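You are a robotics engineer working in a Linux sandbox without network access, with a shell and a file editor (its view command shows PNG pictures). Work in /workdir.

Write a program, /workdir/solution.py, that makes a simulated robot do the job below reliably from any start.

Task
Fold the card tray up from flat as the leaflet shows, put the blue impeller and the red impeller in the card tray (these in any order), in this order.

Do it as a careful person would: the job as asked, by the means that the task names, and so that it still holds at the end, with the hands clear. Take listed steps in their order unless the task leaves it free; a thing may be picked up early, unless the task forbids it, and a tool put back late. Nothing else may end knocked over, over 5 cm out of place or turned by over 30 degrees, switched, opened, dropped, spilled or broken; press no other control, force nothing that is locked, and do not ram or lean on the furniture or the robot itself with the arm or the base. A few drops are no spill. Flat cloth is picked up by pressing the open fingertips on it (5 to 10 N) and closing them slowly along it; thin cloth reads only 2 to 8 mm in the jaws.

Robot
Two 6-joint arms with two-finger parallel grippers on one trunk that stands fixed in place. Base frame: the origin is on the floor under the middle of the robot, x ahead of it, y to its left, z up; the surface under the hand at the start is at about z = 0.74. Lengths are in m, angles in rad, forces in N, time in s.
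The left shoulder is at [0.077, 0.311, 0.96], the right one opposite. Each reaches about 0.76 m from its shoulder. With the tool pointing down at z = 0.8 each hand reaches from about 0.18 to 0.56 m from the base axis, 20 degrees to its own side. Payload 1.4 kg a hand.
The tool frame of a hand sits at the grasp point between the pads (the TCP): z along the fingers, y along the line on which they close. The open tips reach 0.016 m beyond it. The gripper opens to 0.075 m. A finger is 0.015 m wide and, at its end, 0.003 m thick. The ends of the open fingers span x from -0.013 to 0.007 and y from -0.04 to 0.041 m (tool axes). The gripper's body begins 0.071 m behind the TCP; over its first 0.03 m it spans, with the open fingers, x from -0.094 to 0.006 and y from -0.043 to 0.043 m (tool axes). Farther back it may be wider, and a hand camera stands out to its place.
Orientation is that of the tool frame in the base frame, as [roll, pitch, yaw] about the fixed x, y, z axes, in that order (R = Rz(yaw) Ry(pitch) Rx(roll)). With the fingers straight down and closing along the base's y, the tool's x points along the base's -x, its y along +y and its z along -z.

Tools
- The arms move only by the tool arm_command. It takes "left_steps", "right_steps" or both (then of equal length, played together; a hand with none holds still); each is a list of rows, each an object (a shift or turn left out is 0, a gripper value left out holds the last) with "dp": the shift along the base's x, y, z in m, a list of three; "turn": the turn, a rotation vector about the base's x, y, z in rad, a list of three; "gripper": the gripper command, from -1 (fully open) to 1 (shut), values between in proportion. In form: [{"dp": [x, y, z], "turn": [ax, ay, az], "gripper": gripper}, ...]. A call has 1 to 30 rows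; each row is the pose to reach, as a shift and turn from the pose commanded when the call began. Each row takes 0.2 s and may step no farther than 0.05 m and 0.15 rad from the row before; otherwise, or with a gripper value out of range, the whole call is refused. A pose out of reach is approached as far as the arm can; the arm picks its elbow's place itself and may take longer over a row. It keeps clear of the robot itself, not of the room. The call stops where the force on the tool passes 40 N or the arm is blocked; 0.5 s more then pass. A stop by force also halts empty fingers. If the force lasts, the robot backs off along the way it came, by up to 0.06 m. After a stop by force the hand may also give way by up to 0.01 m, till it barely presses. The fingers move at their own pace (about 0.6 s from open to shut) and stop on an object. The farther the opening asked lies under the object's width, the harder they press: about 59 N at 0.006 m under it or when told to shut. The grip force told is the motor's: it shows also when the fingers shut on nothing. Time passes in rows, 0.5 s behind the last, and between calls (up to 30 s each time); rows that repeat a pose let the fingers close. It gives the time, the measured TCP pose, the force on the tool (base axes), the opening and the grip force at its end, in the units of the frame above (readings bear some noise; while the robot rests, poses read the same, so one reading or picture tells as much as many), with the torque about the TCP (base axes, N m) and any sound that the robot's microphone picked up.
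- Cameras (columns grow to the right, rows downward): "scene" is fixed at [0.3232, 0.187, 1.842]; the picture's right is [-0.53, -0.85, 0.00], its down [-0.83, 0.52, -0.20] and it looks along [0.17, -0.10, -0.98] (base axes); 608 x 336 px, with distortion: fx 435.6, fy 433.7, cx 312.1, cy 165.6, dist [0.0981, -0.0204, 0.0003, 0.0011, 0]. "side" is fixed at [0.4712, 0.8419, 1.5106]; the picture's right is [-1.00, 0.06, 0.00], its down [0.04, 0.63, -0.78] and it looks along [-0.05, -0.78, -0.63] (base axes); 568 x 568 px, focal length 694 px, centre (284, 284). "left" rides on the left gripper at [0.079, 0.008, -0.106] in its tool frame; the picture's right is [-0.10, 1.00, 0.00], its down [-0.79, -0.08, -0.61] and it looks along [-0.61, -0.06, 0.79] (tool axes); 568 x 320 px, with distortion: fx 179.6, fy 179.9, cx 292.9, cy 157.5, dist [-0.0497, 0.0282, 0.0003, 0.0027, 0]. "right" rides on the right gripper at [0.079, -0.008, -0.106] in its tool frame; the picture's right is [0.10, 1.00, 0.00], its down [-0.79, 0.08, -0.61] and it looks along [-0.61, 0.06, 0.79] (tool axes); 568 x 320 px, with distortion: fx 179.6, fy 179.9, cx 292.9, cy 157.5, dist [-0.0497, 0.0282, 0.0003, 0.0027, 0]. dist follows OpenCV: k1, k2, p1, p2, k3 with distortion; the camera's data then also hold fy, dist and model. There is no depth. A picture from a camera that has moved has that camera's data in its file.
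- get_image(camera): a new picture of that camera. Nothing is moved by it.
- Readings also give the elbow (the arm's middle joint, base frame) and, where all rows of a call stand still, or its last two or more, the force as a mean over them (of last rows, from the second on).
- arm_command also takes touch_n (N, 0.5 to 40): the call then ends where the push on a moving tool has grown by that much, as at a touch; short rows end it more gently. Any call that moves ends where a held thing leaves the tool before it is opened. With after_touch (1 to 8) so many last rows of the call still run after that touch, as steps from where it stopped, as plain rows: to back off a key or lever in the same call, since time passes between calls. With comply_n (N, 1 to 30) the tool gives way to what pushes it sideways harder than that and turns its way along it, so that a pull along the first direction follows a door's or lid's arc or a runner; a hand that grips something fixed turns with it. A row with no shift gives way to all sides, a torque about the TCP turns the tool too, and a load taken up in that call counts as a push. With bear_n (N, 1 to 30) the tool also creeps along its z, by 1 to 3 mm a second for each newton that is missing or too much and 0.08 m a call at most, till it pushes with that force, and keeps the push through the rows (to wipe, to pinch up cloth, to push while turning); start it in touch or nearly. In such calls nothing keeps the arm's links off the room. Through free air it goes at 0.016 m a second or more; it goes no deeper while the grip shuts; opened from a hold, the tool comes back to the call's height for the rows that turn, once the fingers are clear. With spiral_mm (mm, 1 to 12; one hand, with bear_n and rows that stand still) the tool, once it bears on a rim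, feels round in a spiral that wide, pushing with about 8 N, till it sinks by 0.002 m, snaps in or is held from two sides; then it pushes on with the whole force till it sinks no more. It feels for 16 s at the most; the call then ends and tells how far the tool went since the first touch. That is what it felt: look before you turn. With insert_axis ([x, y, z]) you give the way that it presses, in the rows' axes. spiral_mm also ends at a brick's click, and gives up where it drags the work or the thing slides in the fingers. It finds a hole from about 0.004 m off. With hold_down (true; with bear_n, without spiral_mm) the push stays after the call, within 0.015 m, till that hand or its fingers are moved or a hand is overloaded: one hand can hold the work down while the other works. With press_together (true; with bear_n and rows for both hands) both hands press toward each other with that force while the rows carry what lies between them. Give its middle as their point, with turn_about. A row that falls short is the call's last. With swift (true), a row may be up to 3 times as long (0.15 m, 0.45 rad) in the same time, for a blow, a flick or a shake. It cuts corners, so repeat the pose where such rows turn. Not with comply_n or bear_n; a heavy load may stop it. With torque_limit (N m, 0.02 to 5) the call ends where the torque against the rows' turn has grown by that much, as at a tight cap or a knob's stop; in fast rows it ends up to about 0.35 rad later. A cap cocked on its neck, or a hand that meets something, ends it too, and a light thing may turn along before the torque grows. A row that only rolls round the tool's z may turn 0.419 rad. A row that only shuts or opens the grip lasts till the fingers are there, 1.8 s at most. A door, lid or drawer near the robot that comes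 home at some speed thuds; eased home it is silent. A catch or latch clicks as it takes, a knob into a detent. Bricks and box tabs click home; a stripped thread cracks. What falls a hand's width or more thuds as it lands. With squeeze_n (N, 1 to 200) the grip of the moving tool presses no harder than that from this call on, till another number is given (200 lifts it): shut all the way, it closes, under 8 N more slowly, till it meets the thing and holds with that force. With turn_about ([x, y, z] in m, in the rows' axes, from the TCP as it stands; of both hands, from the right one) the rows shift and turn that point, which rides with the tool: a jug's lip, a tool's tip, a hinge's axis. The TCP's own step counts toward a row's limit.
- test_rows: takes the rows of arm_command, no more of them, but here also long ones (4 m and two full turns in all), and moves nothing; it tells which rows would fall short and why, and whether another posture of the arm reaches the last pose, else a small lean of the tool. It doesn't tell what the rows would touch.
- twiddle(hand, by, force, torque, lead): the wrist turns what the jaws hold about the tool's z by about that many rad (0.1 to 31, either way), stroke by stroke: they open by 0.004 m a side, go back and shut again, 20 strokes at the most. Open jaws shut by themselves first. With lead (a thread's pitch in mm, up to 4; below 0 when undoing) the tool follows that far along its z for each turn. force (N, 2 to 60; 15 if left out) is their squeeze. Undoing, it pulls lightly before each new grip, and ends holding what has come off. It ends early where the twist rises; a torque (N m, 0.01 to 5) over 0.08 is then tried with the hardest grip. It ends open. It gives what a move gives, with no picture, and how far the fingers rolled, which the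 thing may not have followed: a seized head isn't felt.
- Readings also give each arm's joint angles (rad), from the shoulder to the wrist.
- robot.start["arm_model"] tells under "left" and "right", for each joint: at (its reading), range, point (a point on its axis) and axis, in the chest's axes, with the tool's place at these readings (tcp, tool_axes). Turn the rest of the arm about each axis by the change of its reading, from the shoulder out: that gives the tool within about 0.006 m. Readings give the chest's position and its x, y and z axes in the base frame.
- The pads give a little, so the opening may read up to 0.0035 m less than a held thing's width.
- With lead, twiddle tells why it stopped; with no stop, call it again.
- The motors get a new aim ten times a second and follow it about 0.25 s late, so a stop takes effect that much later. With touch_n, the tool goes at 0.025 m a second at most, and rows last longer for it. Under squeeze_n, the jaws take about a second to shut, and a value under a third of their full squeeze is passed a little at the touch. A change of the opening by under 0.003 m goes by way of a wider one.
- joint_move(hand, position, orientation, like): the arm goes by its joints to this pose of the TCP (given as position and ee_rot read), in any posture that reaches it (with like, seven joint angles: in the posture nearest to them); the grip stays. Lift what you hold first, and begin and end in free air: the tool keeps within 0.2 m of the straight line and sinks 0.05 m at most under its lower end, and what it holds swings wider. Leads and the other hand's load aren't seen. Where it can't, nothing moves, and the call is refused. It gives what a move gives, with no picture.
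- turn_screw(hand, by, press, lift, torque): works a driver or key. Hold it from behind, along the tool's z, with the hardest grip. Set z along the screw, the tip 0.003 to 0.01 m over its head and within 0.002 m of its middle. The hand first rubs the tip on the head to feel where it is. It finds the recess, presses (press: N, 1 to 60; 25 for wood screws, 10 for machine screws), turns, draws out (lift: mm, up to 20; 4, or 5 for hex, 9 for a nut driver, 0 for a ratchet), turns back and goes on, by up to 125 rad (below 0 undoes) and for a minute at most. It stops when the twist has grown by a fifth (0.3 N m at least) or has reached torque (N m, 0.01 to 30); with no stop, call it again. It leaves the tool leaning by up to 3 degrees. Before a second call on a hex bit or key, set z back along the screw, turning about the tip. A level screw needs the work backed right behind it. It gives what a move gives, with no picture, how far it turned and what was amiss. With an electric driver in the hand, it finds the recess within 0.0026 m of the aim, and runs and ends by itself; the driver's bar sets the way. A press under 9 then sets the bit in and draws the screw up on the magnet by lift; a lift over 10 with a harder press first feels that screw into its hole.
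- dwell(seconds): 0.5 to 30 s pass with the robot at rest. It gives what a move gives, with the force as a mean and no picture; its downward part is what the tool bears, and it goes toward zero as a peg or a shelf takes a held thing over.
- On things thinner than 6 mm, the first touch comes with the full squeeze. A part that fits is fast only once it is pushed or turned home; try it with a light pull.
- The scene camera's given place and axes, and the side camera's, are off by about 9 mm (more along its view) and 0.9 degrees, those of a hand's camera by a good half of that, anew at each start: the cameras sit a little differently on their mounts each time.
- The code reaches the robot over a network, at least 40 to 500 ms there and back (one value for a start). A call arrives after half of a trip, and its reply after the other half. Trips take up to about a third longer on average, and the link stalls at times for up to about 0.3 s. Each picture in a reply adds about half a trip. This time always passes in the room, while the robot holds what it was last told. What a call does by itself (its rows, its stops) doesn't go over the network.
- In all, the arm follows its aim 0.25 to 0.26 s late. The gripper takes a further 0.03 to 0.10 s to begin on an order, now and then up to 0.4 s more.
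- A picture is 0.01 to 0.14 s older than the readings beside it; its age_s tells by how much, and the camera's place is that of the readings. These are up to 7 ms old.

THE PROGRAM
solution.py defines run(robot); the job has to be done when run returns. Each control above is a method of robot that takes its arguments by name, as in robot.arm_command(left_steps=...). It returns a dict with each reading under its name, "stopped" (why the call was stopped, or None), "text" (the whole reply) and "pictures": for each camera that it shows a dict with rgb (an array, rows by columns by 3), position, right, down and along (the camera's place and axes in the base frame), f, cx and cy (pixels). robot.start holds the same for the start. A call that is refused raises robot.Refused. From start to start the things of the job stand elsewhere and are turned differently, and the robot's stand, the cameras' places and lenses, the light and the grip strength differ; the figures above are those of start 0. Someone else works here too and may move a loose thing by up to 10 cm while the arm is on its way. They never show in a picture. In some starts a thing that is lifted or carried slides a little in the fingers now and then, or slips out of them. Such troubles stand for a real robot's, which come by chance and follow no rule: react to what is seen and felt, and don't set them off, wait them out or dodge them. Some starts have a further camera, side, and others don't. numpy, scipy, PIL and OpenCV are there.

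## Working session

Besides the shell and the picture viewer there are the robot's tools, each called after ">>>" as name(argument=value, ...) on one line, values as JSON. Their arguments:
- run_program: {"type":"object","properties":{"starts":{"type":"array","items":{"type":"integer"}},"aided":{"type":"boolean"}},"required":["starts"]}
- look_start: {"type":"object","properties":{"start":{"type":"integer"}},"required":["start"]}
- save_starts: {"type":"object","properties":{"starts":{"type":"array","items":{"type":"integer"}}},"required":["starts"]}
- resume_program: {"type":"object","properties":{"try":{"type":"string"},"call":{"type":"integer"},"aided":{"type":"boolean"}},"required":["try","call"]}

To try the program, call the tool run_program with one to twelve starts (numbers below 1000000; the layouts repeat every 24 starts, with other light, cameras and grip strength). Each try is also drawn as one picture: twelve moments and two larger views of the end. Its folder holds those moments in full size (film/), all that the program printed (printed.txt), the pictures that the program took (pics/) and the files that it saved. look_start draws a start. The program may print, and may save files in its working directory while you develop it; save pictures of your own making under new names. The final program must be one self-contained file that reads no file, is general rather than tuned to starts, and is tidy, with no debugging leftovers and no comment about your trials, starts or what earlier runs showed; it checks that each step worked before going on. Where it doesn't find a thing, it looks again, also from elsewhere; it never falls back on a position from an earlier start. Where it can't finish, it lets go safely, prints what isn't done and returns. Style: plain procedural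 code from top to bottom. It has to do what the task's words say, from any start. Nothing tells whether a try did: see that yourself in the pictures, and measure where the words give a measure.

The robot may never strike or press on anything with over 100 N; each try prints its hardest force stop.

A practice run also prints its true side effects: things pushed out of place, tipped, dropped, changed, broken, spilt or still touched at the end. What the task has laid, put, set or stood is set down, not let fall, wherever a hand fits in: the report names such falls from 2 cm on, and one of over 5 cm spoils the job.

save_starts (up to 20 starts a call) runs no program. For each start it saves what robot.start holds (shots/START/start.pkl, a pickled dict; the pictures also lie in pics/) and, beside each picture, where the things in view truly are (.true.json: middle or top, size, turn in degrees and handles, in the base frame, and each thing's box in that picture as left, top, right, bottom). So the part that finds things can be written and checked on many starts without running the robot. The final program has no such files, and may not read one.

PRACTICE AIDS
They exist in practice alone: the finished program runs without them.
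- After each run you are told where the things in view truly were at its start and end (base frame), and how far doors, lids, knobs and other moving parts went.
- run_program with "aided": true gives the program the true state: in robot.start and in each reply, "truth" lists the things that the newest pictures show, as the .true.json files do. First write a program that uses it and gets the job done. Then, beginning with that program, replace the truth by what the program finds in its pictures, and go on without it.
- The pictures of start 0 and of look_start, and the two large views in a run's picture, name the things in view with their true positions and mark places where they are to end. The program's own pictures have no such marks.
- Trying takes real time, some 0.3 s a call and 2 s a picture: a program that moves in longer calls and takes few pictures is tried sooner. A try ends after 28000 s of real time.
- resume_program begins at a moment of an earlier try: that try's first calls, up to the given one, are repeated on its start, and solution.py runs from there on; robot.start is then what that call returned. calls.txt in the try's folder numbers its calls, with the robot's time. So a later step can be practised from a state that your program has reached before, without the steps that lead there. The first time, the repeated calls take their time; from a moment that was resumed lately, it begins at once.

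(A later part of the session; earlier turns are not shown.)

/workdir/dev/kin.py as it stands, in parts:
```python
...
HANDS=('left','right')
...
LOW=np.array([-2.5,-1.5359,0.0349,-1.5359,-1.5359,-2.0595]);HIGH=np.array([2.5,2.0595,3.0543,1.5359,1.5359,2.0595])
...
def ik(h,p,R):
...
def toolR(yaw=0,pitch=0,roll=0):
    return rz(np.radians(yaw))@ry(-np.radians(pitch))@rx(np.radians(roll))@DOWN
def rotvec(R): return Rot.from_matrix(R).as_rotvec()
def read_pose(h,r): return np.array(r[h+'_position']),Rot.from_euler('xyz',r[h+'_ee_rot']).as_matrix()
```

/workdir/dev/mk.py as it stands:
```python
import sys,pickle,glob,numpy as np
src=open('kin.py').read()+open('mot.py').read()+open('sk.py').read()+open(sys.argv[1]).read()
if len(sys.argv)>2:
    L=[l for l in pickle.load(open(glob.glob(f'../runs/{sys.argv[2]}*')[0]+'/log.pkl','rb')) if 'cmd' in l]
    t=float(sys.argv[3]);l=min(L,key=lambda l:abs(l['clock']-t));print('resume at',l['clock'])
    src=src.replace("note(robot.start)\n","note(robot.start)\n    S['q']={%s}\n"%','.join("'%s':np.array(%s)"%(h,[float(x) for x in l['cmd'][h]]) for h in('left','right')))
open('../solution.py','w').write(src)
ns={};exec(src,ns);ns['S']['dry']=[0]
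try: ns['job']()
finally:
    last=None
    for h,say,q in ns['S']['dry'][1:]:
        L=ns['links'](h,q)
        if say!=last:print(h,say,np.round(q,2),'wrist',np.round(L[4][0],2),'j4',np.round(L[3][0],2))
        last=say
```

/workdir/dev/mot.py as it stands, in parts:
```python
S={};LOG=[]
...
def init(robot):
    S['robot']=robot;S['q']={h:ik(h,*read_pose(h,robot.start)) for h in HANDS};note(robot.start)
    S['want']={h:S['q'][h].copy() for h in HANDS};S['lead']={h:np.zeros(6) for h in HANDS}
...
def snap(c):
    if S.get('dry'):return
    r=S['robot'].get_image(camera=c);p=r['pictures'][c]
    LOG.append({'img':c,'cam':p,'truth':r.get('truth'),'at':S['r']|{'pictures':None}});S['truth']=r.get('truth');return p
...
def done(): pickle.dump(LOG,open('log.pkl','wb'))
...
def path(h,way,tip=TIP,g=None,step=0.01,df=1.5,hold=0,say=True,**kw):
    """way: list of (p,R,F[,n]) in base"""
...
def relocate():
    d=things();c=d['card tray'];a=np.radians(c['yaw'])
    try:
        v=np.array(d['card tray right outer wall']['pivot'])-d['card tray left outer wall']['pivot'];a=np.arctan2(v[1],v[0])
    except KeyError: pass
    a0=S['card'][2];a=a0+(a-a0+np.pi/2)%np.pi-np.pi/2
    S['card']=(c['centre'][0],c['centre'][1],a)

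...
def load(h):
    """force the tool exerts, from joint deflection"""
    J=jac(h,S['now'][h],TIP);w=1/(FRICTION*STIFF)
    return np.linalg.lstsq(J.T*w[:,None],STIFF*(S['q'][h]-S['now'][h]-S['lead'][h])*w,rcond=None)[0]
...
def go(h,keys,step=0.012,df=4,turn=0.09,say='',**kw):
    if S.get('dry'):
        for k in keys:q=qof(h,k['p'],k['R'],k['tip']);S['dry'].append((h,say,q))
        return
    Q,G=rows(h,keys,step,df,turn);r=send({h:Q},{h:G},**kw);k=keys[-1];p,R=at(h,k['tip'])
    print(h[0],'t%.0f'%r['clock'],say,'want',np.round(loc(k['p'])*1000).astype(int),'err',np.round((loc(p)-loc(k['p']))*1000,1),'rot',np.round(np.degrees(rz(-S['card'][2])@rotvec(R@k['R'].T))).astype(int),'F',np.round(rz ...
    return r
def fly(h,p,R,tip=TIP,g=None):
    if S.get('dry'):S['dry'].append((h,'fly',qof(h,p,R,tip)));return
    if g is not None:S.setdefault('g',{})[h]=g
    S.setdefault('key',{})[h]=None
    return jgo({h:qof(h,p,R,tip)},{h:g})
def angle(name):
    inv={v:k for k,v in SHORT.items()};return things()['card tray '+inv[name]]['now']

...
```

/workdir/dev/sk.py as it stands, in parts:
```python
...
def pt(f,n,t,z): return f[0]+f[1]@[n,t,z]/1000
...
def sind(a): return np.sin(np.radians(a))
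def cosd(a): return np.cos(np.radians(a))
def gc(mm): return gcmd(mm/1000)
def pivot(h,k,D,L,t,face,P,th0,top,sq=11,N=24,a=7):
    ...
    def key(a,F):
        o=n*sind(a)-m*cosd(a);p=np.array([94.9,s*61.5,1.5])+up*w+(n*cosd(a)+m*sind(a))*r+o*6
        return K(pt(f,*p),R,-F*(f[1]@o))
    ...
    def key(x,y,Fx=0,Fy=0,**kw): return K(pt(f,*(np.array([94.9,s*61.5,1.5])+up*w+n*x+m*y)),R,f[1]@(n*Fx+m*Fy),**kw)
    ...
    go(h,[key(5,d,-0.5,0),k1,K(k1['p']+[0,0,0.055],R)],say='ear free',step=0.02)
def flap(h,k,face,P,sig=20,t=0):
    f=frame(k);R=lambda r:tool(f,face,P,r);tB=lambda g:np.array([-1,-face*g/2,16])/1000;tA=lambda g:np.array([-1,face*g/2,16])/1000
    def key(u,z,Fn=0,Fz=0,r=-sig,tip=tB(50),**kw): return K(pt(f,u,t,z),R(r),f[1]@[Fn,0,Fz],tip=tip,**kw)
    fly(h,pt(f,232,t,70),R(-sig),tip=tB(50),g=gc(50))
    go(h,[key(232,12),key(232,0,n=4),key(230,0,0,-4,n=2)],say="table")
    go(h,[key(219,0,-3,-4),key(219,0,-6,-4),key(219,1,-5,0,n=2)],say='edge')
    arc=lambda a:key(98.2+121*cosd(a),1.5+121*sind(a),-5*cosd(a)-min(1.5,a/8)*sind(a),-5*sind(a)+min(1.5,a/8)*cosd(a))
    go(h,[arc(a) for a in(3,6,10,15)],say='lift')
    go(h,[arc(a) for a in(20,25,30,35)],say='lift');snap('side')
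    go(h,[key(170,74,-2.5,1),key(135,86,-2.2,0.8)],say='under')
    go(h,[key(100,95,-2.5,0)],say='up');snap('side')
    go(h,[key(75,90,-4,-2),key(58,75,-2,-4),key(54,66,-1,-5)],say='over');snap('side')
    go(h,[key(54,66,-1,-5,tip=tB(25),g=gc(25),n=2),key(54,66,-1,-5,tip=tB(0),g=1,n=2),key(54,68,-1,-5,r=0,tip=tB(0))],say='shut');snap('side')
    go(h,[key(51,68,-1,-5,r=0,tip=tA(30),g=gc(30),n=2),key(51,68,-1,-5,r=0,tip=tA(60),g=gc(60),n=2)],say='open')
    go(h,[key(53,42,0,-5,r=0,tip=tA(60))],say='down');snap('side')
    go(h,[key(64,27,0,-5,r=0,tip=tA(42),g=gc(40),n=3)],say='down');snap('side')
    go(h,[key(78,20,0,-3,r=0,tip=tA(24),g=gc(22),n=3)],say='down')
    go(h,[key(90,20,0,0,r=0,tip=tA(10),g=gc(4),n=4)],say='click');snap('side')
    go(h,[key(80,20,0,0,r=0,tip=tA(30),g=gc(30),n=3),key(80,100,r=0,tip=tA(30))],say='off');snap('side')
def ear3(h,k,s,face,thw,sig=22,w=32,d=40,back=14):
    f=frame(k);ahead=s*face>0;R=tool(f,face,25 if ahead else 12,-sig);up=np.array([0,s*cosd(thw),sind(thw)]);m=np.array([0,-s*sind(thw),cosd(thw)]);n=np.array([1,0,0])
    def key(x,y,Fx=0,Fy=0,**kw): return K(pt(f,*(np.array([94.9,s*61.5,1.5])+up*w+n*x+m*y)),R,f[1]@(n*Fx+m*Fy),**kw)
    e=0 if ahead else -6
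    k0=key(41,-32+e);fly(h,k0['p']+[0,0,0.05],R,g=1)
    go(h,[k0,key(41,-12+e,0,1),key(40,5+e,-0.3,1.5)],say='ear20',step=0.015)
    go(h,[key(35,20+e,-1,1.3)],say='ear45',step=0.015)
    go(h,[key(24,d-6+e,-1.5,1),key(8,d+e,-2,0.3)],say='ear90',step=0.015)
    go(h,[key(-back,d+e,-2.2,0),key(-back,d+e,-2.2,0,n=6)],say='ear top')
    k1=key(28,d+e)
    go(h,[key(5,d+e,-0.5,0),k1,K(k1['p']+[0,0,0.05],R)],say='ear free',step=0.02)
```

>>> resume_program(try="015_start16", call=49, aided=true)

```text
start 16: the program crashed; ended at 131 s after 8 calls; force stops 0; side effects: sample tray is still touched; picture: runs/017_start16/film.png
truly, at the start (base frame, m): card tray middle [0.452, 0.013, 0.741], turned 90.0 degrees; blue impeller middle [0.731, -0.324, 0.763], turned 85.0 degrees; card tray inside top [0.448, 0.013, 0.743], turned 90.0 degrees; red impeller middle [0.301, 0.288, 0.763], turned 134.0 degrees; card tray right back ear middle [0.362, 0.135, 0.741], turned to 0.0 degrees (shut 90.0, open 0.0); card tray right wall top middle [0.451, 0.173, 0.741], turned to 0.0 degrees (shut 90.0, open 0.0); card tray right outer wall middle [0.451, 0.141, 0.741], turned to 0.0 degrees (shut 90.0, open 0.0); card tray right inner wall middle [0.45, 0.205, 0.741], turned to 0.0 degrees (shut 90.0, open 0.0); card tray back wall middle [0.361, 0.013, 0.741], turned to 0.0 degrees (shut 90.0, open 0.0); card tray right front ear middle [0.54, 0.136, 0.741], turned to 0.0 degrees (shut 90.0, open 0.0); new disc middle [0.46, 0.39, 0.748], turned -82.0 degrees; card tray left back ear middle [0.363, -0.11, 0.741], turned to 0.0 degrees (shut 90.0, open 0.0); card tray front wall middle [0.542, 0.014, 0.741], turned to 0.0 degrees (shut 90.0, open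 0.0); card tray left outer wall middle [0.453, -0.114, 0.741], turned to 0.0 degrees (shut 90.0, open 0.0); card tray left wall top middle [0.453, -0.147, 0.741], turned to 0.0 degrees (shut 90.0, open 0.0); card tray left inner wall middle [0.453, -0.178, 0.741], turned to 0.0 degrees (shut 90.0, open 0.0)
truly, at the end (base frame, m): card tray middle [0.409, -0.037, 0.741], turned 71.0 degrees; blue impeller middle [0.731, -0.324, 0.763], turned 85.0 degrees; card tray inside top [0.405, -0.035, 0.743], turned 71.0 degrees; red impeller middle [0.301, 0.288, 0.763], turned 134.0 degrees; card tray left back ear middle [0.305, -0.131, 0.768], turned to -0.2 degrees (shut 90.0, open 0.0); card tray right outer wall middle [0.45, 0.084, 0.742], turned to 0.6 degrees (shut 90.0, open 0.0); card tray back wall middle [0.344, -0.015, 0.77], turned to 77.0 degrees (shut 90.0, open 0.0); card tray front wall middle [0.476, -0.06, 0.769], turned to 71.2 degrees (shut 90.0, open 0.0); card tray right back ear middle [0.384, 0.101, 0.768], turned to -0.1 degrees (shut 90.0, open 0.0); card tray right front ear middle [0.515, 0.056, 0.768], turned to -0.4 degrees (shut 90.0, open 0.0); card tray right wall top middle [0.46, 0.115, 0.742], turned to -0.0 degrees (shut 90.0, open 0.0); card tray left outer wall middle [0.368, -0.157, 0.742], turned to 0.3 degrees (shut 90.0, open 0.0); card tray left wall top middle [0.357, -0.188, 0.742], turned to 0.1 degrees (shut 90.0, open 0.0); card tray left inner wall middle [0.347, -0.218, 0.742], turned to 0.1 degrees (shut 90.0, open 0.0); card tray right inner wall middle [0.47, 0.145, 0.742], turned to 0.0 degrees (shut 90.0, open 0.0); card tray left front ear middle [0.419, -0.152, 0.776], turned to 65.5 degrees (shut 90.0, open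 0.0)
truly, parts that move: card tray right back ear turns from 90 (shut) to 0 (open) degrees: 0 at the start, -0.1 to 0 on the way, -0.1 at the end; card tray right wall top turns from 90 (shut) to 0 (open) degrees: 0 at the start, 0 to 0 on the way, -0 at the end; card tray right outer wall turns from 90 (shut) to 0 (open) degrees: 0 at the start, 0 to 0.6 on the way, 0.6 at the end; card tray right inner wall turns from 90 (shut) to 0 (open) degrees: 0 at the start, 0 to 0 on the way, 0 at the end; card tray back wall turns from 90 (shut) to 0 (open) degrees: 0 at the start, 0 to 77 on the way, 77 at the end; card tray right front ear turns from 90 (shut) to 0 (open) degrees: 0 at the start, -0.4 to 0 on the way, -0.4 at the end; card tray left back ear turns from 90 (shut) to 0 (open) degrees: 0 at the start, -0.2 to 0 on the way, -0.2 at the end; card tray front wall turns from 90 (shut) to 0 (open) degrees: 0 at the start, 0 to 86.2 on the way, 71.2 at the end
r t121 ear20 want [-135  -63   34] err [-2.7  3.9 -2.8] rot [1 0 0] F [ 1  1 -1] gap 0.0/40 F=86 B=77 lf=24 Ro=1 @[0 0 1] 71 0
r t122 ear45 want [-130  -49   37] err [-1.   2.9 -0.4] rot [1 0 0] F [ 2  0 -3] gap 0.0/40 F=85 B=77 lf=42 Ro=1 @[0 0 1] 71 0
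r t124 ear90 want [-103  -29   41] err [4.5 0.9 2.6] rot [ 0 -1  1] F [1 0 0] gap 0.0/40 F=80 B=77 lf=92 Ro=1 @[0 0 1] 71 0
r t126 ear top want [-81 -29  41] err [8.7 1.9 3.4] rot [ 0 -1  1] F [-1  1  3] gap 0.0/40 F=71 B=77 lf=123 Ro=1 @[0 0 1] 71 0
r t128 ear free want [-123  -29   91] err [1.5 0.2 1.9] rot [0 0 0] F [0 0 0] gap 0.0/40 F=71 B=77 lf=66 Ro=1 @[0 0 1] 71 0
   ** ["right hand out of reach, approached as far as the arm can: row 4 (row 4: the arm would meet the robot's body; short by 0.006 m and 0.0 rad)"]
Traceback (most recent call last):
  File "solution.py", line 326, in run
    try: job()
         ~~~^^
  File "solution.py", line 321, in job
    ear3('right',2,-1,1,78)
    ~~~~^^^^^^^^^^^^^^^^^^^
  File "solution.py", line 308, in ear3
    go(h,[k0,key(41,-12+e,0,1),key(40,5+e,-0.3,1.5)],say='ear20',step=0.015)
    ~~^^^^^^^^^^^^^^^^^^^^^^^^^^^^^^^^^^^^^^^^^^^^^^^^^^^^^^^^^^^^^^^^^^^^^^
  File "solution.py", line 212, in go
    Q,G=rows(h,keys,step,df,turn);r=send({h:Q},{h:G},**kw);k=keys[-1];p,R=at(h,k['tip'])
                                    ~~~~^^^^^^^^^^^^^^^^^^
  File "solution.py", line 93, in send
    raise RuntimeError('short')
RuntimeError: short
```

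```bash
cd /workdir/dev; cat > p1.py <<'E'
def run(robot):
    init(robot);p0={h:read_pose(h,robot.start) for h in HANDS}
    def row(h,p,R): return {'dp':list(np.array(p)-p0[h][0]),'turn':list(rotvec(R@p0[h][1].T))}
    for yaw,P,z in((0,0,0.78),(0,20,0.78),(0,0,0.9),(60,0,0.78)):
        R=toolR(yaw,P)
        r=robot.test_rows(right_steps=[row('right',[0.4,-0.12,z+0.1],R),row('right',[0.4,-0.12,z],R),row('right',[0.1,-0.12,z],R)])
        print({k:v for k,v in r.items() if k!='pictures'})
    R=toolR(0,0)
    r=robot.test_rows(right_steps=[row('right',[0.4,-0.2,0.8],R),row('right',[0.4,-0.2,0.8],R),row('right',[0.4,0.02,0.8],R)],left_steps=[row('left',[0.4,0.2,0.8],R),row('left',[0.4,0.02,0.8],R),row('left',[0.4,0.02,0.8],R)])
    print({k:v for k,v in r.items() if k!='pictures'})
E
cat kin.py mot.py p1.py > ../solution.py
```

```text
(no output)
```

>>> run_program(starts=[16], aided=true)

```text
start 16: the program ran to its end; ended at 1 s after 5 calls; force stops 0; side effects: none; picture: runs/018_start16/film.png
truly, at the start (base frame, m): card tray middle [0.452, 0.013, 0.741], turned 90.0 degrees; blue impeller middle [0.731, -0.324, 0.763], turned 85.0 degrees; card tray inside top [0.448, 0.013, 0.743], turned 90.0 degrees; red impeller middle [0.301, 0.288, 0.763], turned 134.0 degrees; card tray right back ear middle [0.362, 0.135, 0.741], turned to 0.0 degrees (shut 90.0, open 0.0); card tray right wall top middle [0.451, 0.173, 0.741], turned to 0.0 degrees (shut 90.0, open 0.0); card tray right outer wall middle [0.451, 0.141, 0.741], turned to 0.0 degrees (shut 90.0, open 0.0); card tray right inner wall middle [0.45, 0.205, 0.741], turned to 0.0 degrees (shut 90.0, open 0.0); card tray back wall middle [0.361, 0.013, 0.741],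 turned to 0.0 degrees (shut 90.0, open 0.0); card tray right front ear middle [0.54, 0.136, 0.741], turned to 0.0 degrees (shut 90.0, open 0.0); new disc middle [0.46, 0.39, 0.748], turned -82.0 degrees; card tray left back ear middle [0.363, -0.11, 0.741], turned to 0.0 degrees (shut 90.0, open 0.0); card tray front wall middle [0.542, 0.014, 0.741], turned to 0.0 degrees (shut 90.0, open 0.0); card tray left outer wall middle [0.453, -0.114, 0.741], turned to 0.0 degrees (shut 90.0, open 0.0); card tray left wall top middle [0.453, -0.147, 0.741], turned to 0.0 degrees (shut 90.0, open 0.0); card tray left inner wall middle [0.453, -0.178, 0.741], turned to 0.0 degrees (shut 90.0, open 0.0)
truly, at the end (base frame, m): card tray middle [0.452, 0.013, 0.741], turned 90.0 degrees; blue impeller middle [0.731, -0.324, 0.763], turned 85.0 degrees; card tray inside top [0.448, 0.013, 0.743], turned 90.0 degrees; red impeller middle [0.301, 0.288, 0.763], turned 134.0 degrees; card tray right back ear middle [0.362, 0.135, 0.741], turned to 0.0 degrees (shut 90.0, open 0.0); card tray right wall top middle [0.451, 0.173, 0.741], turned to 0.0 degrees (shut 90.0, open 0.0); card tray right outer wall middle [0.451, 0.141, 0.741], turned to 0.0 degrees (shut 90.0, open 0.0); card tray right inner wall middle [0.45, 0.205, 0.741], turned to 0.0 degrees (shut 90.0, open 0.0); card tray back wall middle [0.361, 0.013, 0.741], turned to 0.0 degrees (shut 90.0, open 0.0); card tray right front ear middle [0.54, 0.136, 0.741], turned to 0.0 degrees (shut 90.0, open 0.0); new disc middle [0.46, 0.39, 0.748], turned -82.0 degrees; card tray left back ear middle [0.363, -0.11, 0.741], turned to 0.0 degrees (shut 90.0, open 0.0); card tray front wall middle [0.542, 0.014, 0.741],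 turned to 0.0 degrees (shut 90.0, open 0.0); card tray left outer wall middle [0.453, -0.114, 0.741], turned to 0.0 degrees (shut 90.0, open 0.0); card tray left wall top middle [0.453, -0.147, 0.741], turned to 0.0 degrees (shut 90.0, open 0.0); card tray left inner wall middle [0.453, -0.178, 0.741], turned to 0.0 degrees (shut 90.0, open 0.0)
truly, parts that move: card tray right back ear turns from 90 (shut) to 0 (open) degrees: 0 at the start, 0 to 0 on the way, 0 at the end; card tray right wall top turns from 90 (shut) to 0 (open) degrees: 0 at the start, 0 to 0 on the way, 0 at the end; card tray right outer wall turns from 90 (shut) to 0 (open) degrees: 0 at the start, 0 to 0 on the way, 0 at the end; card tray right inner wall turns from 90 (shut) to 0 (open) degrees: 0 at the start, 0 to 0 on the way, 0 at the end; card tray back wall turns from 90 (shut) to 0 (open) degrees: 0 at the start, 0 to 0 on the way, 0 at the end; card tray right front ear turns from 90 (shut) to 0 (open) degrees: 0 at the start, 0 to 0 on the way, 0 at the end; card tray left back ear turns from 90 (shut) to 0 (open) degrees: 0 at the start, 0 to 0 on the way, 0 at the end; card tray front wall turns from 90 (shut) to 0 (open) degrees: 0 at the start, 0 to 0 on the way, 0 at the end
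me': 'red impeller', 'centre': [0.301, 0.288, 0.763], 'size': [0.056, 0.056, 0.047], 'yaw': 134.0, 'tilt': 0, 'foot_top_z': [0.74, 0.787]}, {'name': 'card tray right back ear', 'centre': [0.362, 0.135, 0.741], 'handles': [[0.365, 0.157, 0.741]], 'moves': 'turns', 'axis': [1.0, 0.01, 0.0], 'pivot': [0.36, 0.107, 0.741], 'now': 0.0, 'shut_open': [90.0, 0.0]}, {'name': 'card tray right wall top', 'centre': [0.451, 0.173, 0.741], 'moves': 'turns', 'axis': [1.0, 0.01, 0.0], 'pivot': [0.451, 0.17, 0.741], 'now': 0.0, 'shut_open': [90.0, 0.0]}, {'name': 'card tray right outer wall', 'centre': [0.451, 0.141, 0.741], 'moves': 'turns', 'axis': [1.0, 0.01, 0.0], 'pivot': [0.451, 0.112, 0.741], 'now': 0.0, 'shut_open': [90.0, 0.0]}, {'name': 'card tray right inner wall', 'centre': [0.45, 0.205, 0.741], 'handles': [[0.45, 0.226, 0.741]], 'moves': 'turns', 'axis': [1.0, 0.01, 0.0], 'pivot': [0.451, 0.176, 0.741], 'now': 0.0, 'shut_open': [90.0, 0.0]}, {'name': 'card tray back wall', 'centre': [0.361, 0.013, 0.741], 'moves': 'turns', 'axis': [-0.01, 1.0, 0.0], 'pivot': [0.39, 0.013, 0.741], 'now': 0.0, 'shut_open': [90.0, 0.0]}, {'name': 'card tray right front ear', 'centre': [0.54, 0.136, 0.741], 'handles': [[0.536, 0.158, 0.741]], 'moves': 'turns', 'axis': [1.0, 0.01, 0.0], 'pivot': [0.542, 0.109, 0.741], 'now': 0.0, 'shut_open': [90.0, 0.0]}, {'name': 'new disc', 'centre': [0.46, 0.39, 0.748], 'size': [0.06, 0.06, 0.016], 'yaw': -82.0, 'tilt': 0, 'foot_top_z': [0.74, 0.756]}, {'name': 'card tray left back ear', 'centre': [0.363, -0.11, 0.741], 'handles': [[0.368, -0.132, 0.741]], 'moves': 'turns', 'axis': [-1.0, -0.01, 0.0], 'pivot': [0.361, -0.082, 0.741], 'now': 0.0, 'shut_open': [90.0, 0.0]}, {'name': 'card tray front wall', 'centre': [0.542, 0.014, 0.741], 'moves': 'turns', 'axis':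 [0.01, -1.0, 0.0], 'pivot': [0.513, 0.014, 0.741], 'now': 0.0, 'shut_open': [90.0, 0.0]}, {'name': 'card tray left outer wall', 'centre': [0.453, -0.114, 0.741], 'moves': 'turns', 'axis': [-1.0, -0.01, 0.0], 'pivot': [0.452, -0.085, 0.741], 'now': 0.0, 'shut_open': [90.0, 0.0]}, {'name': 'card tray left wall top', 'centre': [0.453, -0.147, 0.741], 'moves': 'turns', 'axis': [-1.0, -0.01, 0.0], 'pivot': [0.453, -0.143, 0.741], 'now': 0.0, 'shut_open': [90.0, 0.0]}, {'name': 'card tray left inner wall', 'centre': [0.453, -0.178, 0.741], 'handles': [[0.453, -0.199, 0.741]], 'moves': 'turns', 'axis': [-1.0, -0.01, 0.0], 'pivot': [0.453, -0.15, 0.741], 'now': 0.0, 'shut_open': [90.0, 0.0]}]}
```

```bash
cd /workdir; cut -c1-900 runs/018_start16/printed.txt | sed "s/truth.*//"; cat shots/16/pics/000_scene.true.json | head -c 600
```

```text
{'stopped': None, 'text': "right hand would fall short: row 3 (row 3: the arm would meet the robot's body; short by 0.071 m and 0.0 rad; no clear posture reaches the last pose from here)", 'right hand would fall short': "row 3 (row 3: the arm would meet the robot's body; short by 0.071 m and 0.0 rad; no clear posture reaches the last pose from here)", '
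{'stopped': None, 'text': "right hand would fall short: row 3 (row 3: the arm would meet the robot's body; short by 0.2 m and 0.0 rad; no clear posture reaches the last pose from here)", 'right hand would fall short': "row 3 (row 3: the arm would meet the robot's body; short by 0.2 m and 0.0 rad; no clear posture reaches the last pose from here)", '
{'stopped': None, 'text': 'right hand would fall short: row 1 (row 1: joint 4 at its end (1 is at the shoulder); short by 0.034 m and 0.0 rad; another posture of the arm reaches the last pose)', 'right hand would fall short': 'row 1 (row 1: joint 4 at its end (1 is at the shoulder); short by 0.034 m and 0.0 rad; another posture of the arm reaches the last pose)', '
{'stopped': None, 'text': "right hand would fall short: row 3 (row 3: the arm would meet the robot's body; short by 0.121 m and 0.0 rad; no clear posture reaches the last pose from here)", 'right hand would fall short': "row 3 (row 3: the arm would meet the robot's body; short by 0.121 m and 0.0 rad; no clear posture reaches the last pose from here)", '
{'stopped': None, 'text': 'right hand would fall short: row 3 (row 3: the arm would meet the other arm; short by 0.141 m and 0.0 rad; another posture of the arm reaches the last pose)', 'right hand would fall short': 'row 3 (row 3: the arm would meet the other arm; short by 0.141 m and 0.0 rad; another posture of the arm reaches the last pose)', '
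{"time_s": 0.0, "things": [{"name": "card tray", "centre": [0.452, 0.013, 0.741], "size": [0.196, 0.123, 0.003], "yaw": 90.0, "tilt": 0, "foot_top_z": [0.74, 0.743], "box": [279, 141, 365, 221]}, {"name": "blue impeller", "centre": [0.731, -0.324, 0.763], "size": [0.056, 0.056, 0.047], "yaw": 85.0, "tilt": 0, "foot_top_z": [0.74, 0.787], "box": [480, 176, 505, 198]}, {"name": "card tray inside", "top": [0.448, 0.013, 0.743], "size": [0.152, 0.096], "yaw": 90.0}, {"name": "red impeller", "centre": [0.301, 0.288, 0.763], "size": [0.056, 0.056, 0.047], "yaw": 134.0, "tilt": 0, "foot_top_z": [0.74
```

```bash
cd /workdir/dev; cat > p1.py <<'E'
import re
def run(robot):
    init(robot);p0={h:read_pose(h,robot.start) for h in HANDS};out=[];rng=np.random.default_rng(0)
    def row(h,p,R): return {'dp':list(np.array(p)-p0[h][0]),'turn':list(rotvec(R@p0[h][1].T))}
    while len(out)<260:
        yaw,P,roll=rng.uniform(-60,100),rng.uniform(-5,40),rng.uniform(-45,45);z=rng.uniform(0.76,0.9);y=rng.uniform(-0.45,0.15)
        R=toolR(yaw,P,roll);ok=True
        for x in(0.38,0.3,0.22):
            q=ik('right',np.array([x,y,z]),R)
            if q is None or (q<LOW).any() or (q>HIGH).any():ok=False
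        if not ok:continue
        r=robot.test_rows(right_steps=[row('right',[0.38,y,z],R),row('right',[0.08,y,z],R)])
        out.append((y,z,R,r['text'].split('\n')[0]))
    pickle.dump(out,open('probe.pkl','wb'))
E
cat kin.py mot.py p1.py > ../solution.py
```

```text
(no output)
```

>>> run_program(starts=[16])

```text
start 16: the program ran to its end; ended at 38 s after 260 calls; force stops 0; side effects: none; picture: runs/019_start16/film.png
truly, at the start (base frame, m): card tray middle [0.452, 0.013, 0.741], turned 90.0 degrees; blue impeller middle [0.731, -0.324, 0.763], turned 85.0 degrees; card tray inside top [0.448, 0.013, 0.743], turned 90.0 degrees; red impeller middle [0.301, 0.288, 0.763], turned 134.0 degrees; card tray right back ear middle [0.362, 0.135, 0.741], turned to 0.0 degrees (shut 90.0, open 0.0); card tray right wall top middle [0.451, 0.173, 0.741], turned to 0.0 degrees (shut 90.0, open 0.0); card tray right outer wall middle [0.451, 0.141, 0.741], turned to 0.0 degrees (shut 90.0, open 0.0); card tray right inner wall middle [0.45, 0.205, 0.741], turned to 0.0 degrees (shut 90.0, open 0.0); card tray back wall middle [0.361, 0.013, 0.741], turned to 0.0 degrees (shut 90.0, open 0.0); card tray right front ear middle [0.54, 0.136, 0.741], turned to 0.0 degrees (shut 90.0, open 0.0); new disc middle [0.46, 0.39, 0.748], turned -82.0 degrees; card tray left back ear middle [0.363, -0.11, 0.741], turned to 0.0 degrees (shut 90.0, open 0.0); card tray front wall middle [0.542, 0.014, 0.741], turned to 0.0 degrees (shut 90.0, open 0.0); card tray left outer wall middle [0.453, -0.114, 0.741], turned to 0.0 degrees (shut 90.0, open 0.0); card tray left wall top middle [0.453, -0.147, 0.741], turned to 0.0 degrees (shut 90.0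, open 0.0); card tray left inner wall middle [0.453, -0.178, 0.741], turned to 0.0 degrees (shut 90.0, open 0.0)
truly, at the end (base frame, m): card tray middle [0.452, 0.013, 0.741], turned 90.0 degrees; blue impeller middle [0.731, -0.324, 0.763], turned 85.0 degrees; card tray inside top [0.448, 0.013, 0.743], turned 90.0 degrees; red impeller middle [0.301, 0.288, 0.763], turned 134.0 degrees; card tray right back ear middle [0.362, 0.135, 0.741], turned to 0.0 degrees (shut 90.0, open 0.0); card tray right wall top middle [0.451, 0.173, 0.741], turned to 0.0 degrees (shut 90.0, open 0.0); card tray right outer wall middle [0.451, 0.141, 0.741], turned to 0.0 degrees (shut 90.0, open 0.0); card tray right inner wall middle [0.45, 0.205, 0.741], turned to 0.0 degrees (shut 90.0, open 0.0); card tray back wall middle [0.361, 0.013, 0.741], turned to 0.0 degrees (shut 90.0, open 0.0); card tray right front ear middle [0.54, 0.136, 0.741], turned to 0.0 degrees (shut 90.0, open 0.0); new disc middle [0.46, 0.39, 0.748], turned -82.0 degrees; card tray left back ear middle [0.363, -0.11, 0.741], turned to 0.0 degrees (shut 90.0, open 0.0); card tray front wall middle [0.542, 0.014, 0.741], turned to 0.0 degrees (shut 90.0, open 0.0); card tray left outer wall middle [0.453, -0.114, 0.741], turned to 0.0 degrees (shut 90.0, open 0.0); card tray left wall top middle [0.453, -0.147, 0.741], turned to 0.0 degrees (shut 90.0, open 0.0); card tray left inner wall middle [0.453, -0.178, 0.741], turned to 0.0 degrees (shut 90.0, open 0.0)
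truly, parts that move: card tray right back ear turns from 90 (shut) to 0 (open) degrees: 0 at the start, 0 to 0 on the way, 0 at the end; card tray right wall top turns from 90 (shut) to 0 (open) degrees: 0 at the start, 0 to 0 on the way, 0 at the end; card tray right outer wall turns from 90 (shut) to 0 (open) degrees: 0 at the start, 0 to 0 on the way, 0 at the end; card tray right inner wall turns from 90 (shut) to 0 (open) degrees: 0 at the start, 0 to 0 on the way, 0 at the end; card tray back wall turns from 90 (shut) to 0 (open) degrees: 0 at the start, 0 to 0 on the way, 0 at the end; card tray right front ear turns from 90 (shut) to 0 (open) degrees: 0 at the start, 0 to 0 on the way, 0 at the end; card tray left back ear turns from 90 (shut) to 0 (open) degrees: 0 at the start, 0 to 0 on the way, 0 at the end; card tray front wall turns from 90 (shut) to 0 (open) degrees: 0 at the start, 0 to 0 on the way, 0 at the end
```

```bash
cd /workdir/dev; cat > /tmp/an.py <<'E'
import sys;sys.path.insert(0,'/workdir/dev')
from kin import *
import re
from PIL import Image,ImageDraw
D=pickle.load(open('/workdir/runs/019_start16/probe.pkl','rb'))
out=[]
for y,z,R,t in D:
    m=re.search(r"row 2: the arm would meet the robot's body; short by ([\d.]+)",t)
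    if m:
        p=np.array([0.08+float(m.group(1)),y,z]);c=p+R@[0.079,-0.008,-0.106];q=ik('right',p,R);out.append((p,c,q,R))
print(len(out))
from collections import Counter
print(Counter(re.sub(r'short by.*','',t) for *_,t in D))
im=Image.new('RGB',(1200,700),'white');d=ImageDraw.Draw(im)
for p,c,q,R in out:
    col=(255,0,0) if c[2]<0.93 else (0,0,255)
    x,yy=(c[1]+0.55)*900,650-c[0]*2500;d.ellipse([x-2,yy-2,x+2,yy+2],fill=col)
    x,yy=750+(c[2]-0.75)*1500,650-c[0]*2500;d.ellipse([x-2,yy-2,x+2,yy+2],fill=(0,150,0) if c[1]>-0.2 else (0,0,0))
for v in np.arange(0,0.26,0.02):d.text((0,650-v*2500),'%.2f'%v,fill='black')
for v in np.arange(-0.5,0.26,0.1):d.text(((v+0.55)*900,680),'%.1f'%v,fill='black')
for v in np.arange(0.75,1.05,0.05):d.text((750+(v-0.75)*1500,680),'%.2f'%v,fill='black')
im.save('/workdir/v/a.png')
E
python3 /tmp/an.py
```

```text
216
Counter({"right hand would fall short: row 2 (row 2: the arm would meet the robot's body; ": 216, 'right hand would fall short: row 1, 2 (row 1: the arm would meet the other arm; ': 29, 'right hand would fall short: row 2 (row 2: the arm would meet the other arm; ': 10, 'every row is in reach': 4, 'right hand would fall short: row 2 (row 2: joint 6 at its end (1 is at the shoulder); ': 1})
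```

View /workdir/v/a.png

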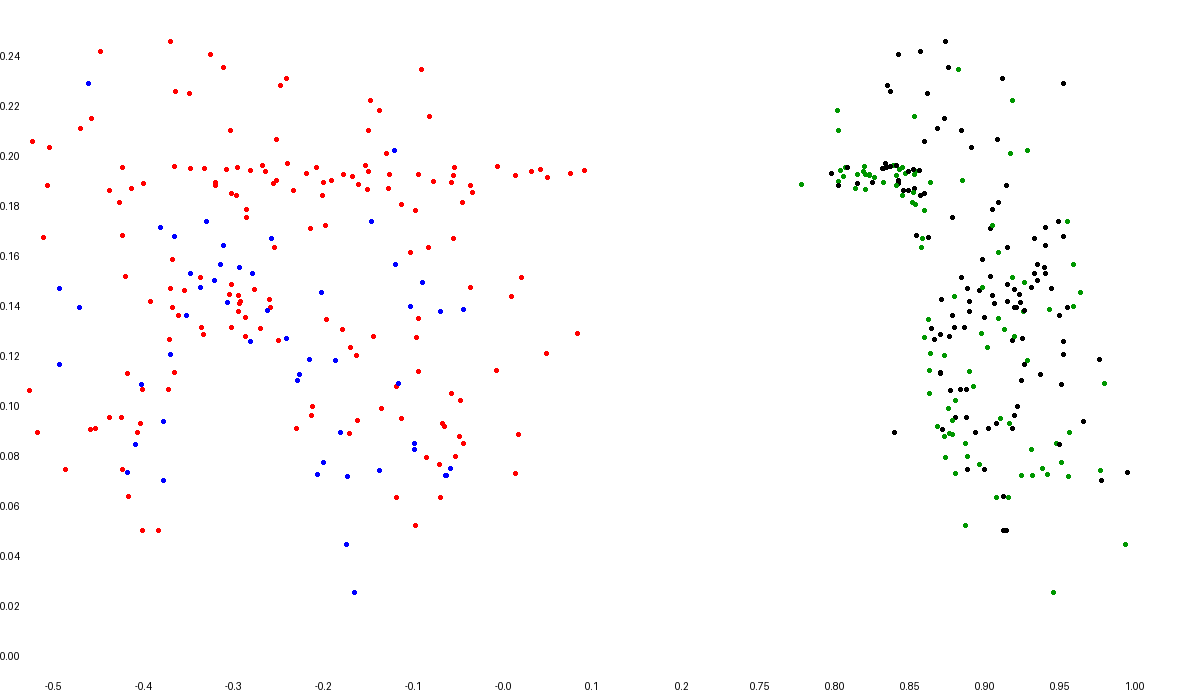

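```bash
cd /workdir/dev; sed -i "s/R=tool(f,face,25 if ahead else 12,-sig)/R=tool(f,face,25 if ahead else 3,-sig)/; s/e=0 if ahead else -6/e=0 if ahead else -8/" sk.py
cat > e13.py <<'E'
def ang(name,dry): return dry if S.get('dry') else angle(name)
def reloc():
    if not S.get('dry'):relocate()
def job():
    S['card']=(0.409,-0.037,np.radians(71));reloc()
    S['g']={'right':1,'left':1}
    ear3('right',2,-1,1,78,back=20)
    snap('side')
    flap('right',2,1,10)
def run(robot):
    init(robot)
    try: job()
    finally: done()
E
tail -4 ../runs/017*/calls.txt; python3 mk.py e13.py 017 128 | head -3
```

```text
54 125.8 s arm_command
55 127.8 s arm_command
56 129.4 s arm_command
57 130.8 s arm_command
resume at 127.8
right fly [ 0.39  0.    2.54  0.28  0.31 -0.76] wrist [ 0.27 -0.21  0.99] j4 [ 0.25 -0.22  1.06]
right ear20 [ 0.39  0.2   2.62  0.01  0.31 -0.76] wrist [ 0.27 -0.21  0.93] j4 [ 0.25 -0.22  1.01]
```

>>> resume_program(try="017_start16", call=55, aided=true)

```text
start 16: the program ran to its end; ended at 166 s after 30 calls; force stops 0; side effects: sample tray is still touched; picture: runs/020_start16/film.png
truly, at the start (base frame, m): card tray middle [0.452, 0.013, 0.741], turned 90.0 degrees; blue impeller middle [0.731, -0.324, 0.763], turned 85.0 degrees; card tray inside top [0.448, 0.013, 0.743], turned 90.0 degrees; red impeller middle [0.301, 0.288, 0.763], turned 134.0 degrees; card tray right back ear middle [0.362, 0.135, 0.741], turned to 0.0 degrees (shut 90.0, open 0.0); card tray right wall top middle [0.451, 0.173, 0.741], turned to 0.0 degrees (shut 90.0, open 0.0); card tray right outer wall middle [0.451, 0.141, 0.741], turned to 0.0 degrees (shut 90.0, open 0.0); card tray right inner wall middle [0.45,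 0.205, 0.741], turned to 0.0 degrees (shut 90.0, open 0.0); card tray back wall middle [0.361, 0.013, 0.741], turned to 0.0 degrees (shut 90.0, open 0.0); card tray right front ear middle [0.54, 0.136, 0.741], turned to 0.0 degrees (shut 90.0, open 0.0); new disc middle [0.46, 0.39, 0.748], turned -82.0 degrees; card tray left back ear middle [0.363, -0.11, 0.741], turned to 0.0 degrees (shut 90.0, open 0.0); card tray front wall middle [0.542, 0.014, 0.741], turned to 0.0 degrees (shut 90.0, open 0.0); card tray left outer wall middle [0.453, -0.114, 0.741], turned to 0.0 degrees (shut 90.0, open 0.0); card tray left wall top middle [0.453, -0.147, 0.741], turned to 0.0 degrees (shut 90.0, open 0.0); card tray left inner wall middle [0.453, -0.178, 0.741], turned to 0.0 degrees (shut 90.0, open 0.0)
truly, at the end (base frame, m): card tray middle [0.409, -0.036, 0.741], turned 71.0 degrees; blue impeller middle [0.731, -0.324, 0.763], turned 85.0 degrees; card tray inside top [0.405, -0.035, 0.743], turned 71.0 degrees; red impeller middle [0.301, 0.288, 0.763], turned 134.0 degrees; card tray right outer wall middle [0.45, 0.085, 0.742], turned to 0.7 degrees (shut 90.0, open 0.0); card tray back wall middle [0.342, -0.014, 0.769], turned to 71.8 degrees (shut 90.0, open 0.0); card tray left back ear middle [0.332, -0.12, 0.776], turned to 69.7 degrees (shut 90.0, open 0.0); card tray front wall middle [0.476, -0.059, 0.769], turned to 71.1 degrees (shut 90.0, open 0.0); card tray left front ear middle [0.42, -0.154, 0.775], turned to 60.6 degrees (shut 90.0, open 0.0); card tray right back ear middle [0.381, 0.102, 0.768], turned to -0.1 degrees (shut 90.0, open 0.0); card tray right front ear middle [0.515, 0.057, 0.768], turned to -0.4 degrees (shut 90.0, open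 0.0); card tray right wall top middle [0.46, 0.115, 0.742], turned to -0.0 degrees (shut 90.0, open 0.0); card tray left outer wall middle [0.368, -0.157, 0.742], turned to 0.5 degrees (shut 90.0, open 0.0); card tray left wall top middle [0.358, -0.188, 0.742], turned to 1.2 degrees (shut 90.0, open 0.0); card tray right inner wall middle [0.47, 0.145, 0.743], turned to 0.0 degrees (shut 90.0, open 0.0); card tray left inner wall middle [0.347, -0.218, 0.744], turned to 1.3 degrees (shut 90.0, open 0.0)
truly, parts that move: card tray right back ear turns from 90 (shut) to 0 (open) degrees: 0 at the start, -0.1 to 0 on the way, -0.1 at the end; card tray right wall top turns from 90 (shut) to 0 (open) degrees: 0 at the start, 0 to 0 on the way, -0 at the end; card tray right outer wall turns from 90 (shut) to 0 (open) degrees: 0 at the start, 0 to 0.8 on the way, 0.7 at the end; card tray right inner wall turns from 90 (shut) to 0 (open) degrees: 0 at the start, 0 to 0 on the way, 0 at the end; card tray back wall turns from 90 (shut) to 0 (open) degrees: 0 at the start, 0 to 89.3 on the way, 71.8 at the end; card tray right front ear turns from 90 (shut) to 0 (open) degrees: 0 at the start, -0.4 to 0 on the way, -0.4 at the end; card tray left back ear turns from 90 (shut) to 0 (open) degrees: 0 at the start, -0.2 to 130.3 on the way, 69.7 at the end; card tray front wall turns from 90 (shut) to 0 (open) degrees: 0 at the start, 0 to 86.2 on the way, 71.1 at the end
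0 1] 71 0
r t133 ear45 want [-130   56   35] err [ 0.7 -3.4 -1. ] rot [0 0 0] F [ 1 -1  0] gap 0.0/40 F=71 B=89 lf=66 lb=39 Ro=1 @[0 0 1] 71 0
r t134 ear90 want [-103   37   39] err [ 3.  -1.2  0.5] rot [ 0 -1  0] F [1 0 1] gap 0.0/40 F=71 B=86 lf=66 lb=88 Ro=1 @[0 0 1] 71 0
r t137 ear top want [-75  37  39] err [ 5.9 -3.1  2.7] rot [-1 -1  0] F [ 1  0 -1] gap 0.0/40 F=71 B=72 lf=66 lb=130 Ro=1 @[0 0 1] 71 0
r t139 ear free want [-123   37   89] err [ 1.9  0.5 -0.3] rot [0 0 0] F [-1  0  2] gap 0.0/40 F=71 B=72 lf=66 lb=70 Ro=1 @[0 0 1] 71 0
r t143 table want [-230    0    0] err [-3.5  2.3  1.7] rot [0 1 0] F [ 2  0 -6] gap 49.6/0 F=71 B=72 lf=66 lb=70 Ro=1 @[0 0 1] 71 0
r t145 edge want [-219    0    1] err [-0.3  1.4  1.8] rot [0 0 0] F [ 6 -1 -1] gap 50.2/3 F=71 B=72 lf=65 lb=70 Ro=1 @[1 0 1] 71 0
r t146 lift want [-215    0   33] err [22.3 -8.6  9.6] rot [-2 -5  1] F [0 0 2] gap 49.6/0 F=71 B=72 lf=65 lb=70 Lt=1 Li=1 Ro=1 @[1 0 1] 71 0
r t148 lift want [-197    0   71] err [20.7 -2.3  6.9] rot [-1 -5  1] F [0 0 0] gap 49.6/0 F=71 B=72 lf=65 lb=70 Lt=1 Li=1 Ro=1 @[1 0 1] 71 0
r t150 under want [-135    0   86] err [14.  -2.7  4.9] rot [-1 -3  1] F [-2  0  3] gap 49.6/0 F=71 B=72 lf=65 lb=70 Lt=1 Li=1 Ro=1 @[1 0 1] 71 0
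r t151 up want [-100    0   95] err [14.4 -3.5  3.5] rot [-1 -3  1] F [0 0 1] gap 49.6/0 F=71 B=72 lf=65 lb=70 Lt=1 Li=1 Ro=1 @[1 0 1] 71 0
r t153 over want [-54   0  66] err [ -6.7   6.  -12.6] rot [1 2 0] F [-1  0  1] gap 49.6/0 F=71 B=72 lf=65 lb=70 Lt=1 Li=1 Ro=1 @[1 0 1] 71 0
r t156 shut want [-54   0  68] err [ -3.6   3.9 -12.5] rot [1 1 0] F [0 0 2] gap 0.0/40 F=71 B=72 lf=65 lb=70 Lt=1 Li=1 Ro=1 @[1 0 1] 71 0
r t158 open want [-51   0  68] err [ -4.8   5.7 -12.7] rot [1 1 0] F [-1  0  2] gap 60.0/0 F=71 B=72 lf=65 lb=70 Lt=1 Li=1 Ro=1 @[1 0 1] 71 0
r t159 down want [-53   0  42] err [-11.2   9.7 -15.1] rot [2 3 0] F [-1  0  2] gap 60.0/0 F=71 B=72 lf=65 lb=70 Lt=1 Li=1 Ro=1 @[1 0 1] 71 0
r t160 down want [-64   0  27] err [-12.8   8.6 -13.6] rot [2 3 0] F [0 0 1] gap 40.0/0 F=71 B=72 lf=65 lb=70 Lt=1 Li=1 Ro=1 @[1 0 1] 71 0
r t162 down want [-78   0  20] err [-10.4   8.1 -10.2] rot [2 2 0] F [0 0 1] gap 22.0/0 F=71 B=72 lf=61 lb=77 Lt=1 Li=1 Ro=1 @[1 0 1] 71 0
r t163 click want [-90   0  20] err [-2.8  2.1 -1.2] rot [0 0 0] F [0 0 1] gap 4.1/0 F=71 B=72 lf=61 lb=88 Lt=1 Li=1 Ro=1 @[1 0 1] 71 0
r t166 off want [-80   0 100] err [-0.4 -0.1  0.6] rot [0 0 0] F [ 0  0 -1] gap 29.9/0 F=71 B=72 lf=61 lb=70 Lt=1 Li=1 Ro=1 @[1 0 1] 71 0
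```

```bash
cd /workdir/dev; python3 - <<'E'
s=open('sk.py').read()
a=s.index("    fly(h,pt(f,232,t,70)");b=s.index('    go(h,[key(100,95')
s=s[:a]+'''    fly(h,pt(f,190,t,70),R(0),g=-1)
    pivot(h,k,163.1,56,t,face,P,0,30,a=9,N=16);snap('side')
    go(h,[key(232,40,g=gc(50)),key(230,12),key(228,3,n=2),key(207,3)],say='under')
    arc=lambda a,r:key(98.2+r*cosd(a),1.5+r*sind(a),-1.5*sind(a)-0.5,1.5*cosd(a))
    go(h,[arc(7,108),arc(15,106),arc(25,103)],say='lift');snap('side')
    go(h,[arc(40,98),arc(55,95),arc(70,94)],say='lift')
'''+s[b:]
s=s.replace("def flap(h,k,face,P,sig=20,t=0)","def flap(h,k,face,P,sig=25,t=0)")
open('sk.py','w').write(s)
E
sed -i "/ear3/d; s/^    snap('side')$//" e13.py;  grep -n " 139\.\| 138\." ../runs/020*/calls.txt; python3 mk.py e13.py 020 138.8 | head -1
```

```text
61:61 138.6 s arm_command
62:62 138.8 s get_image
resume at 138.6
```

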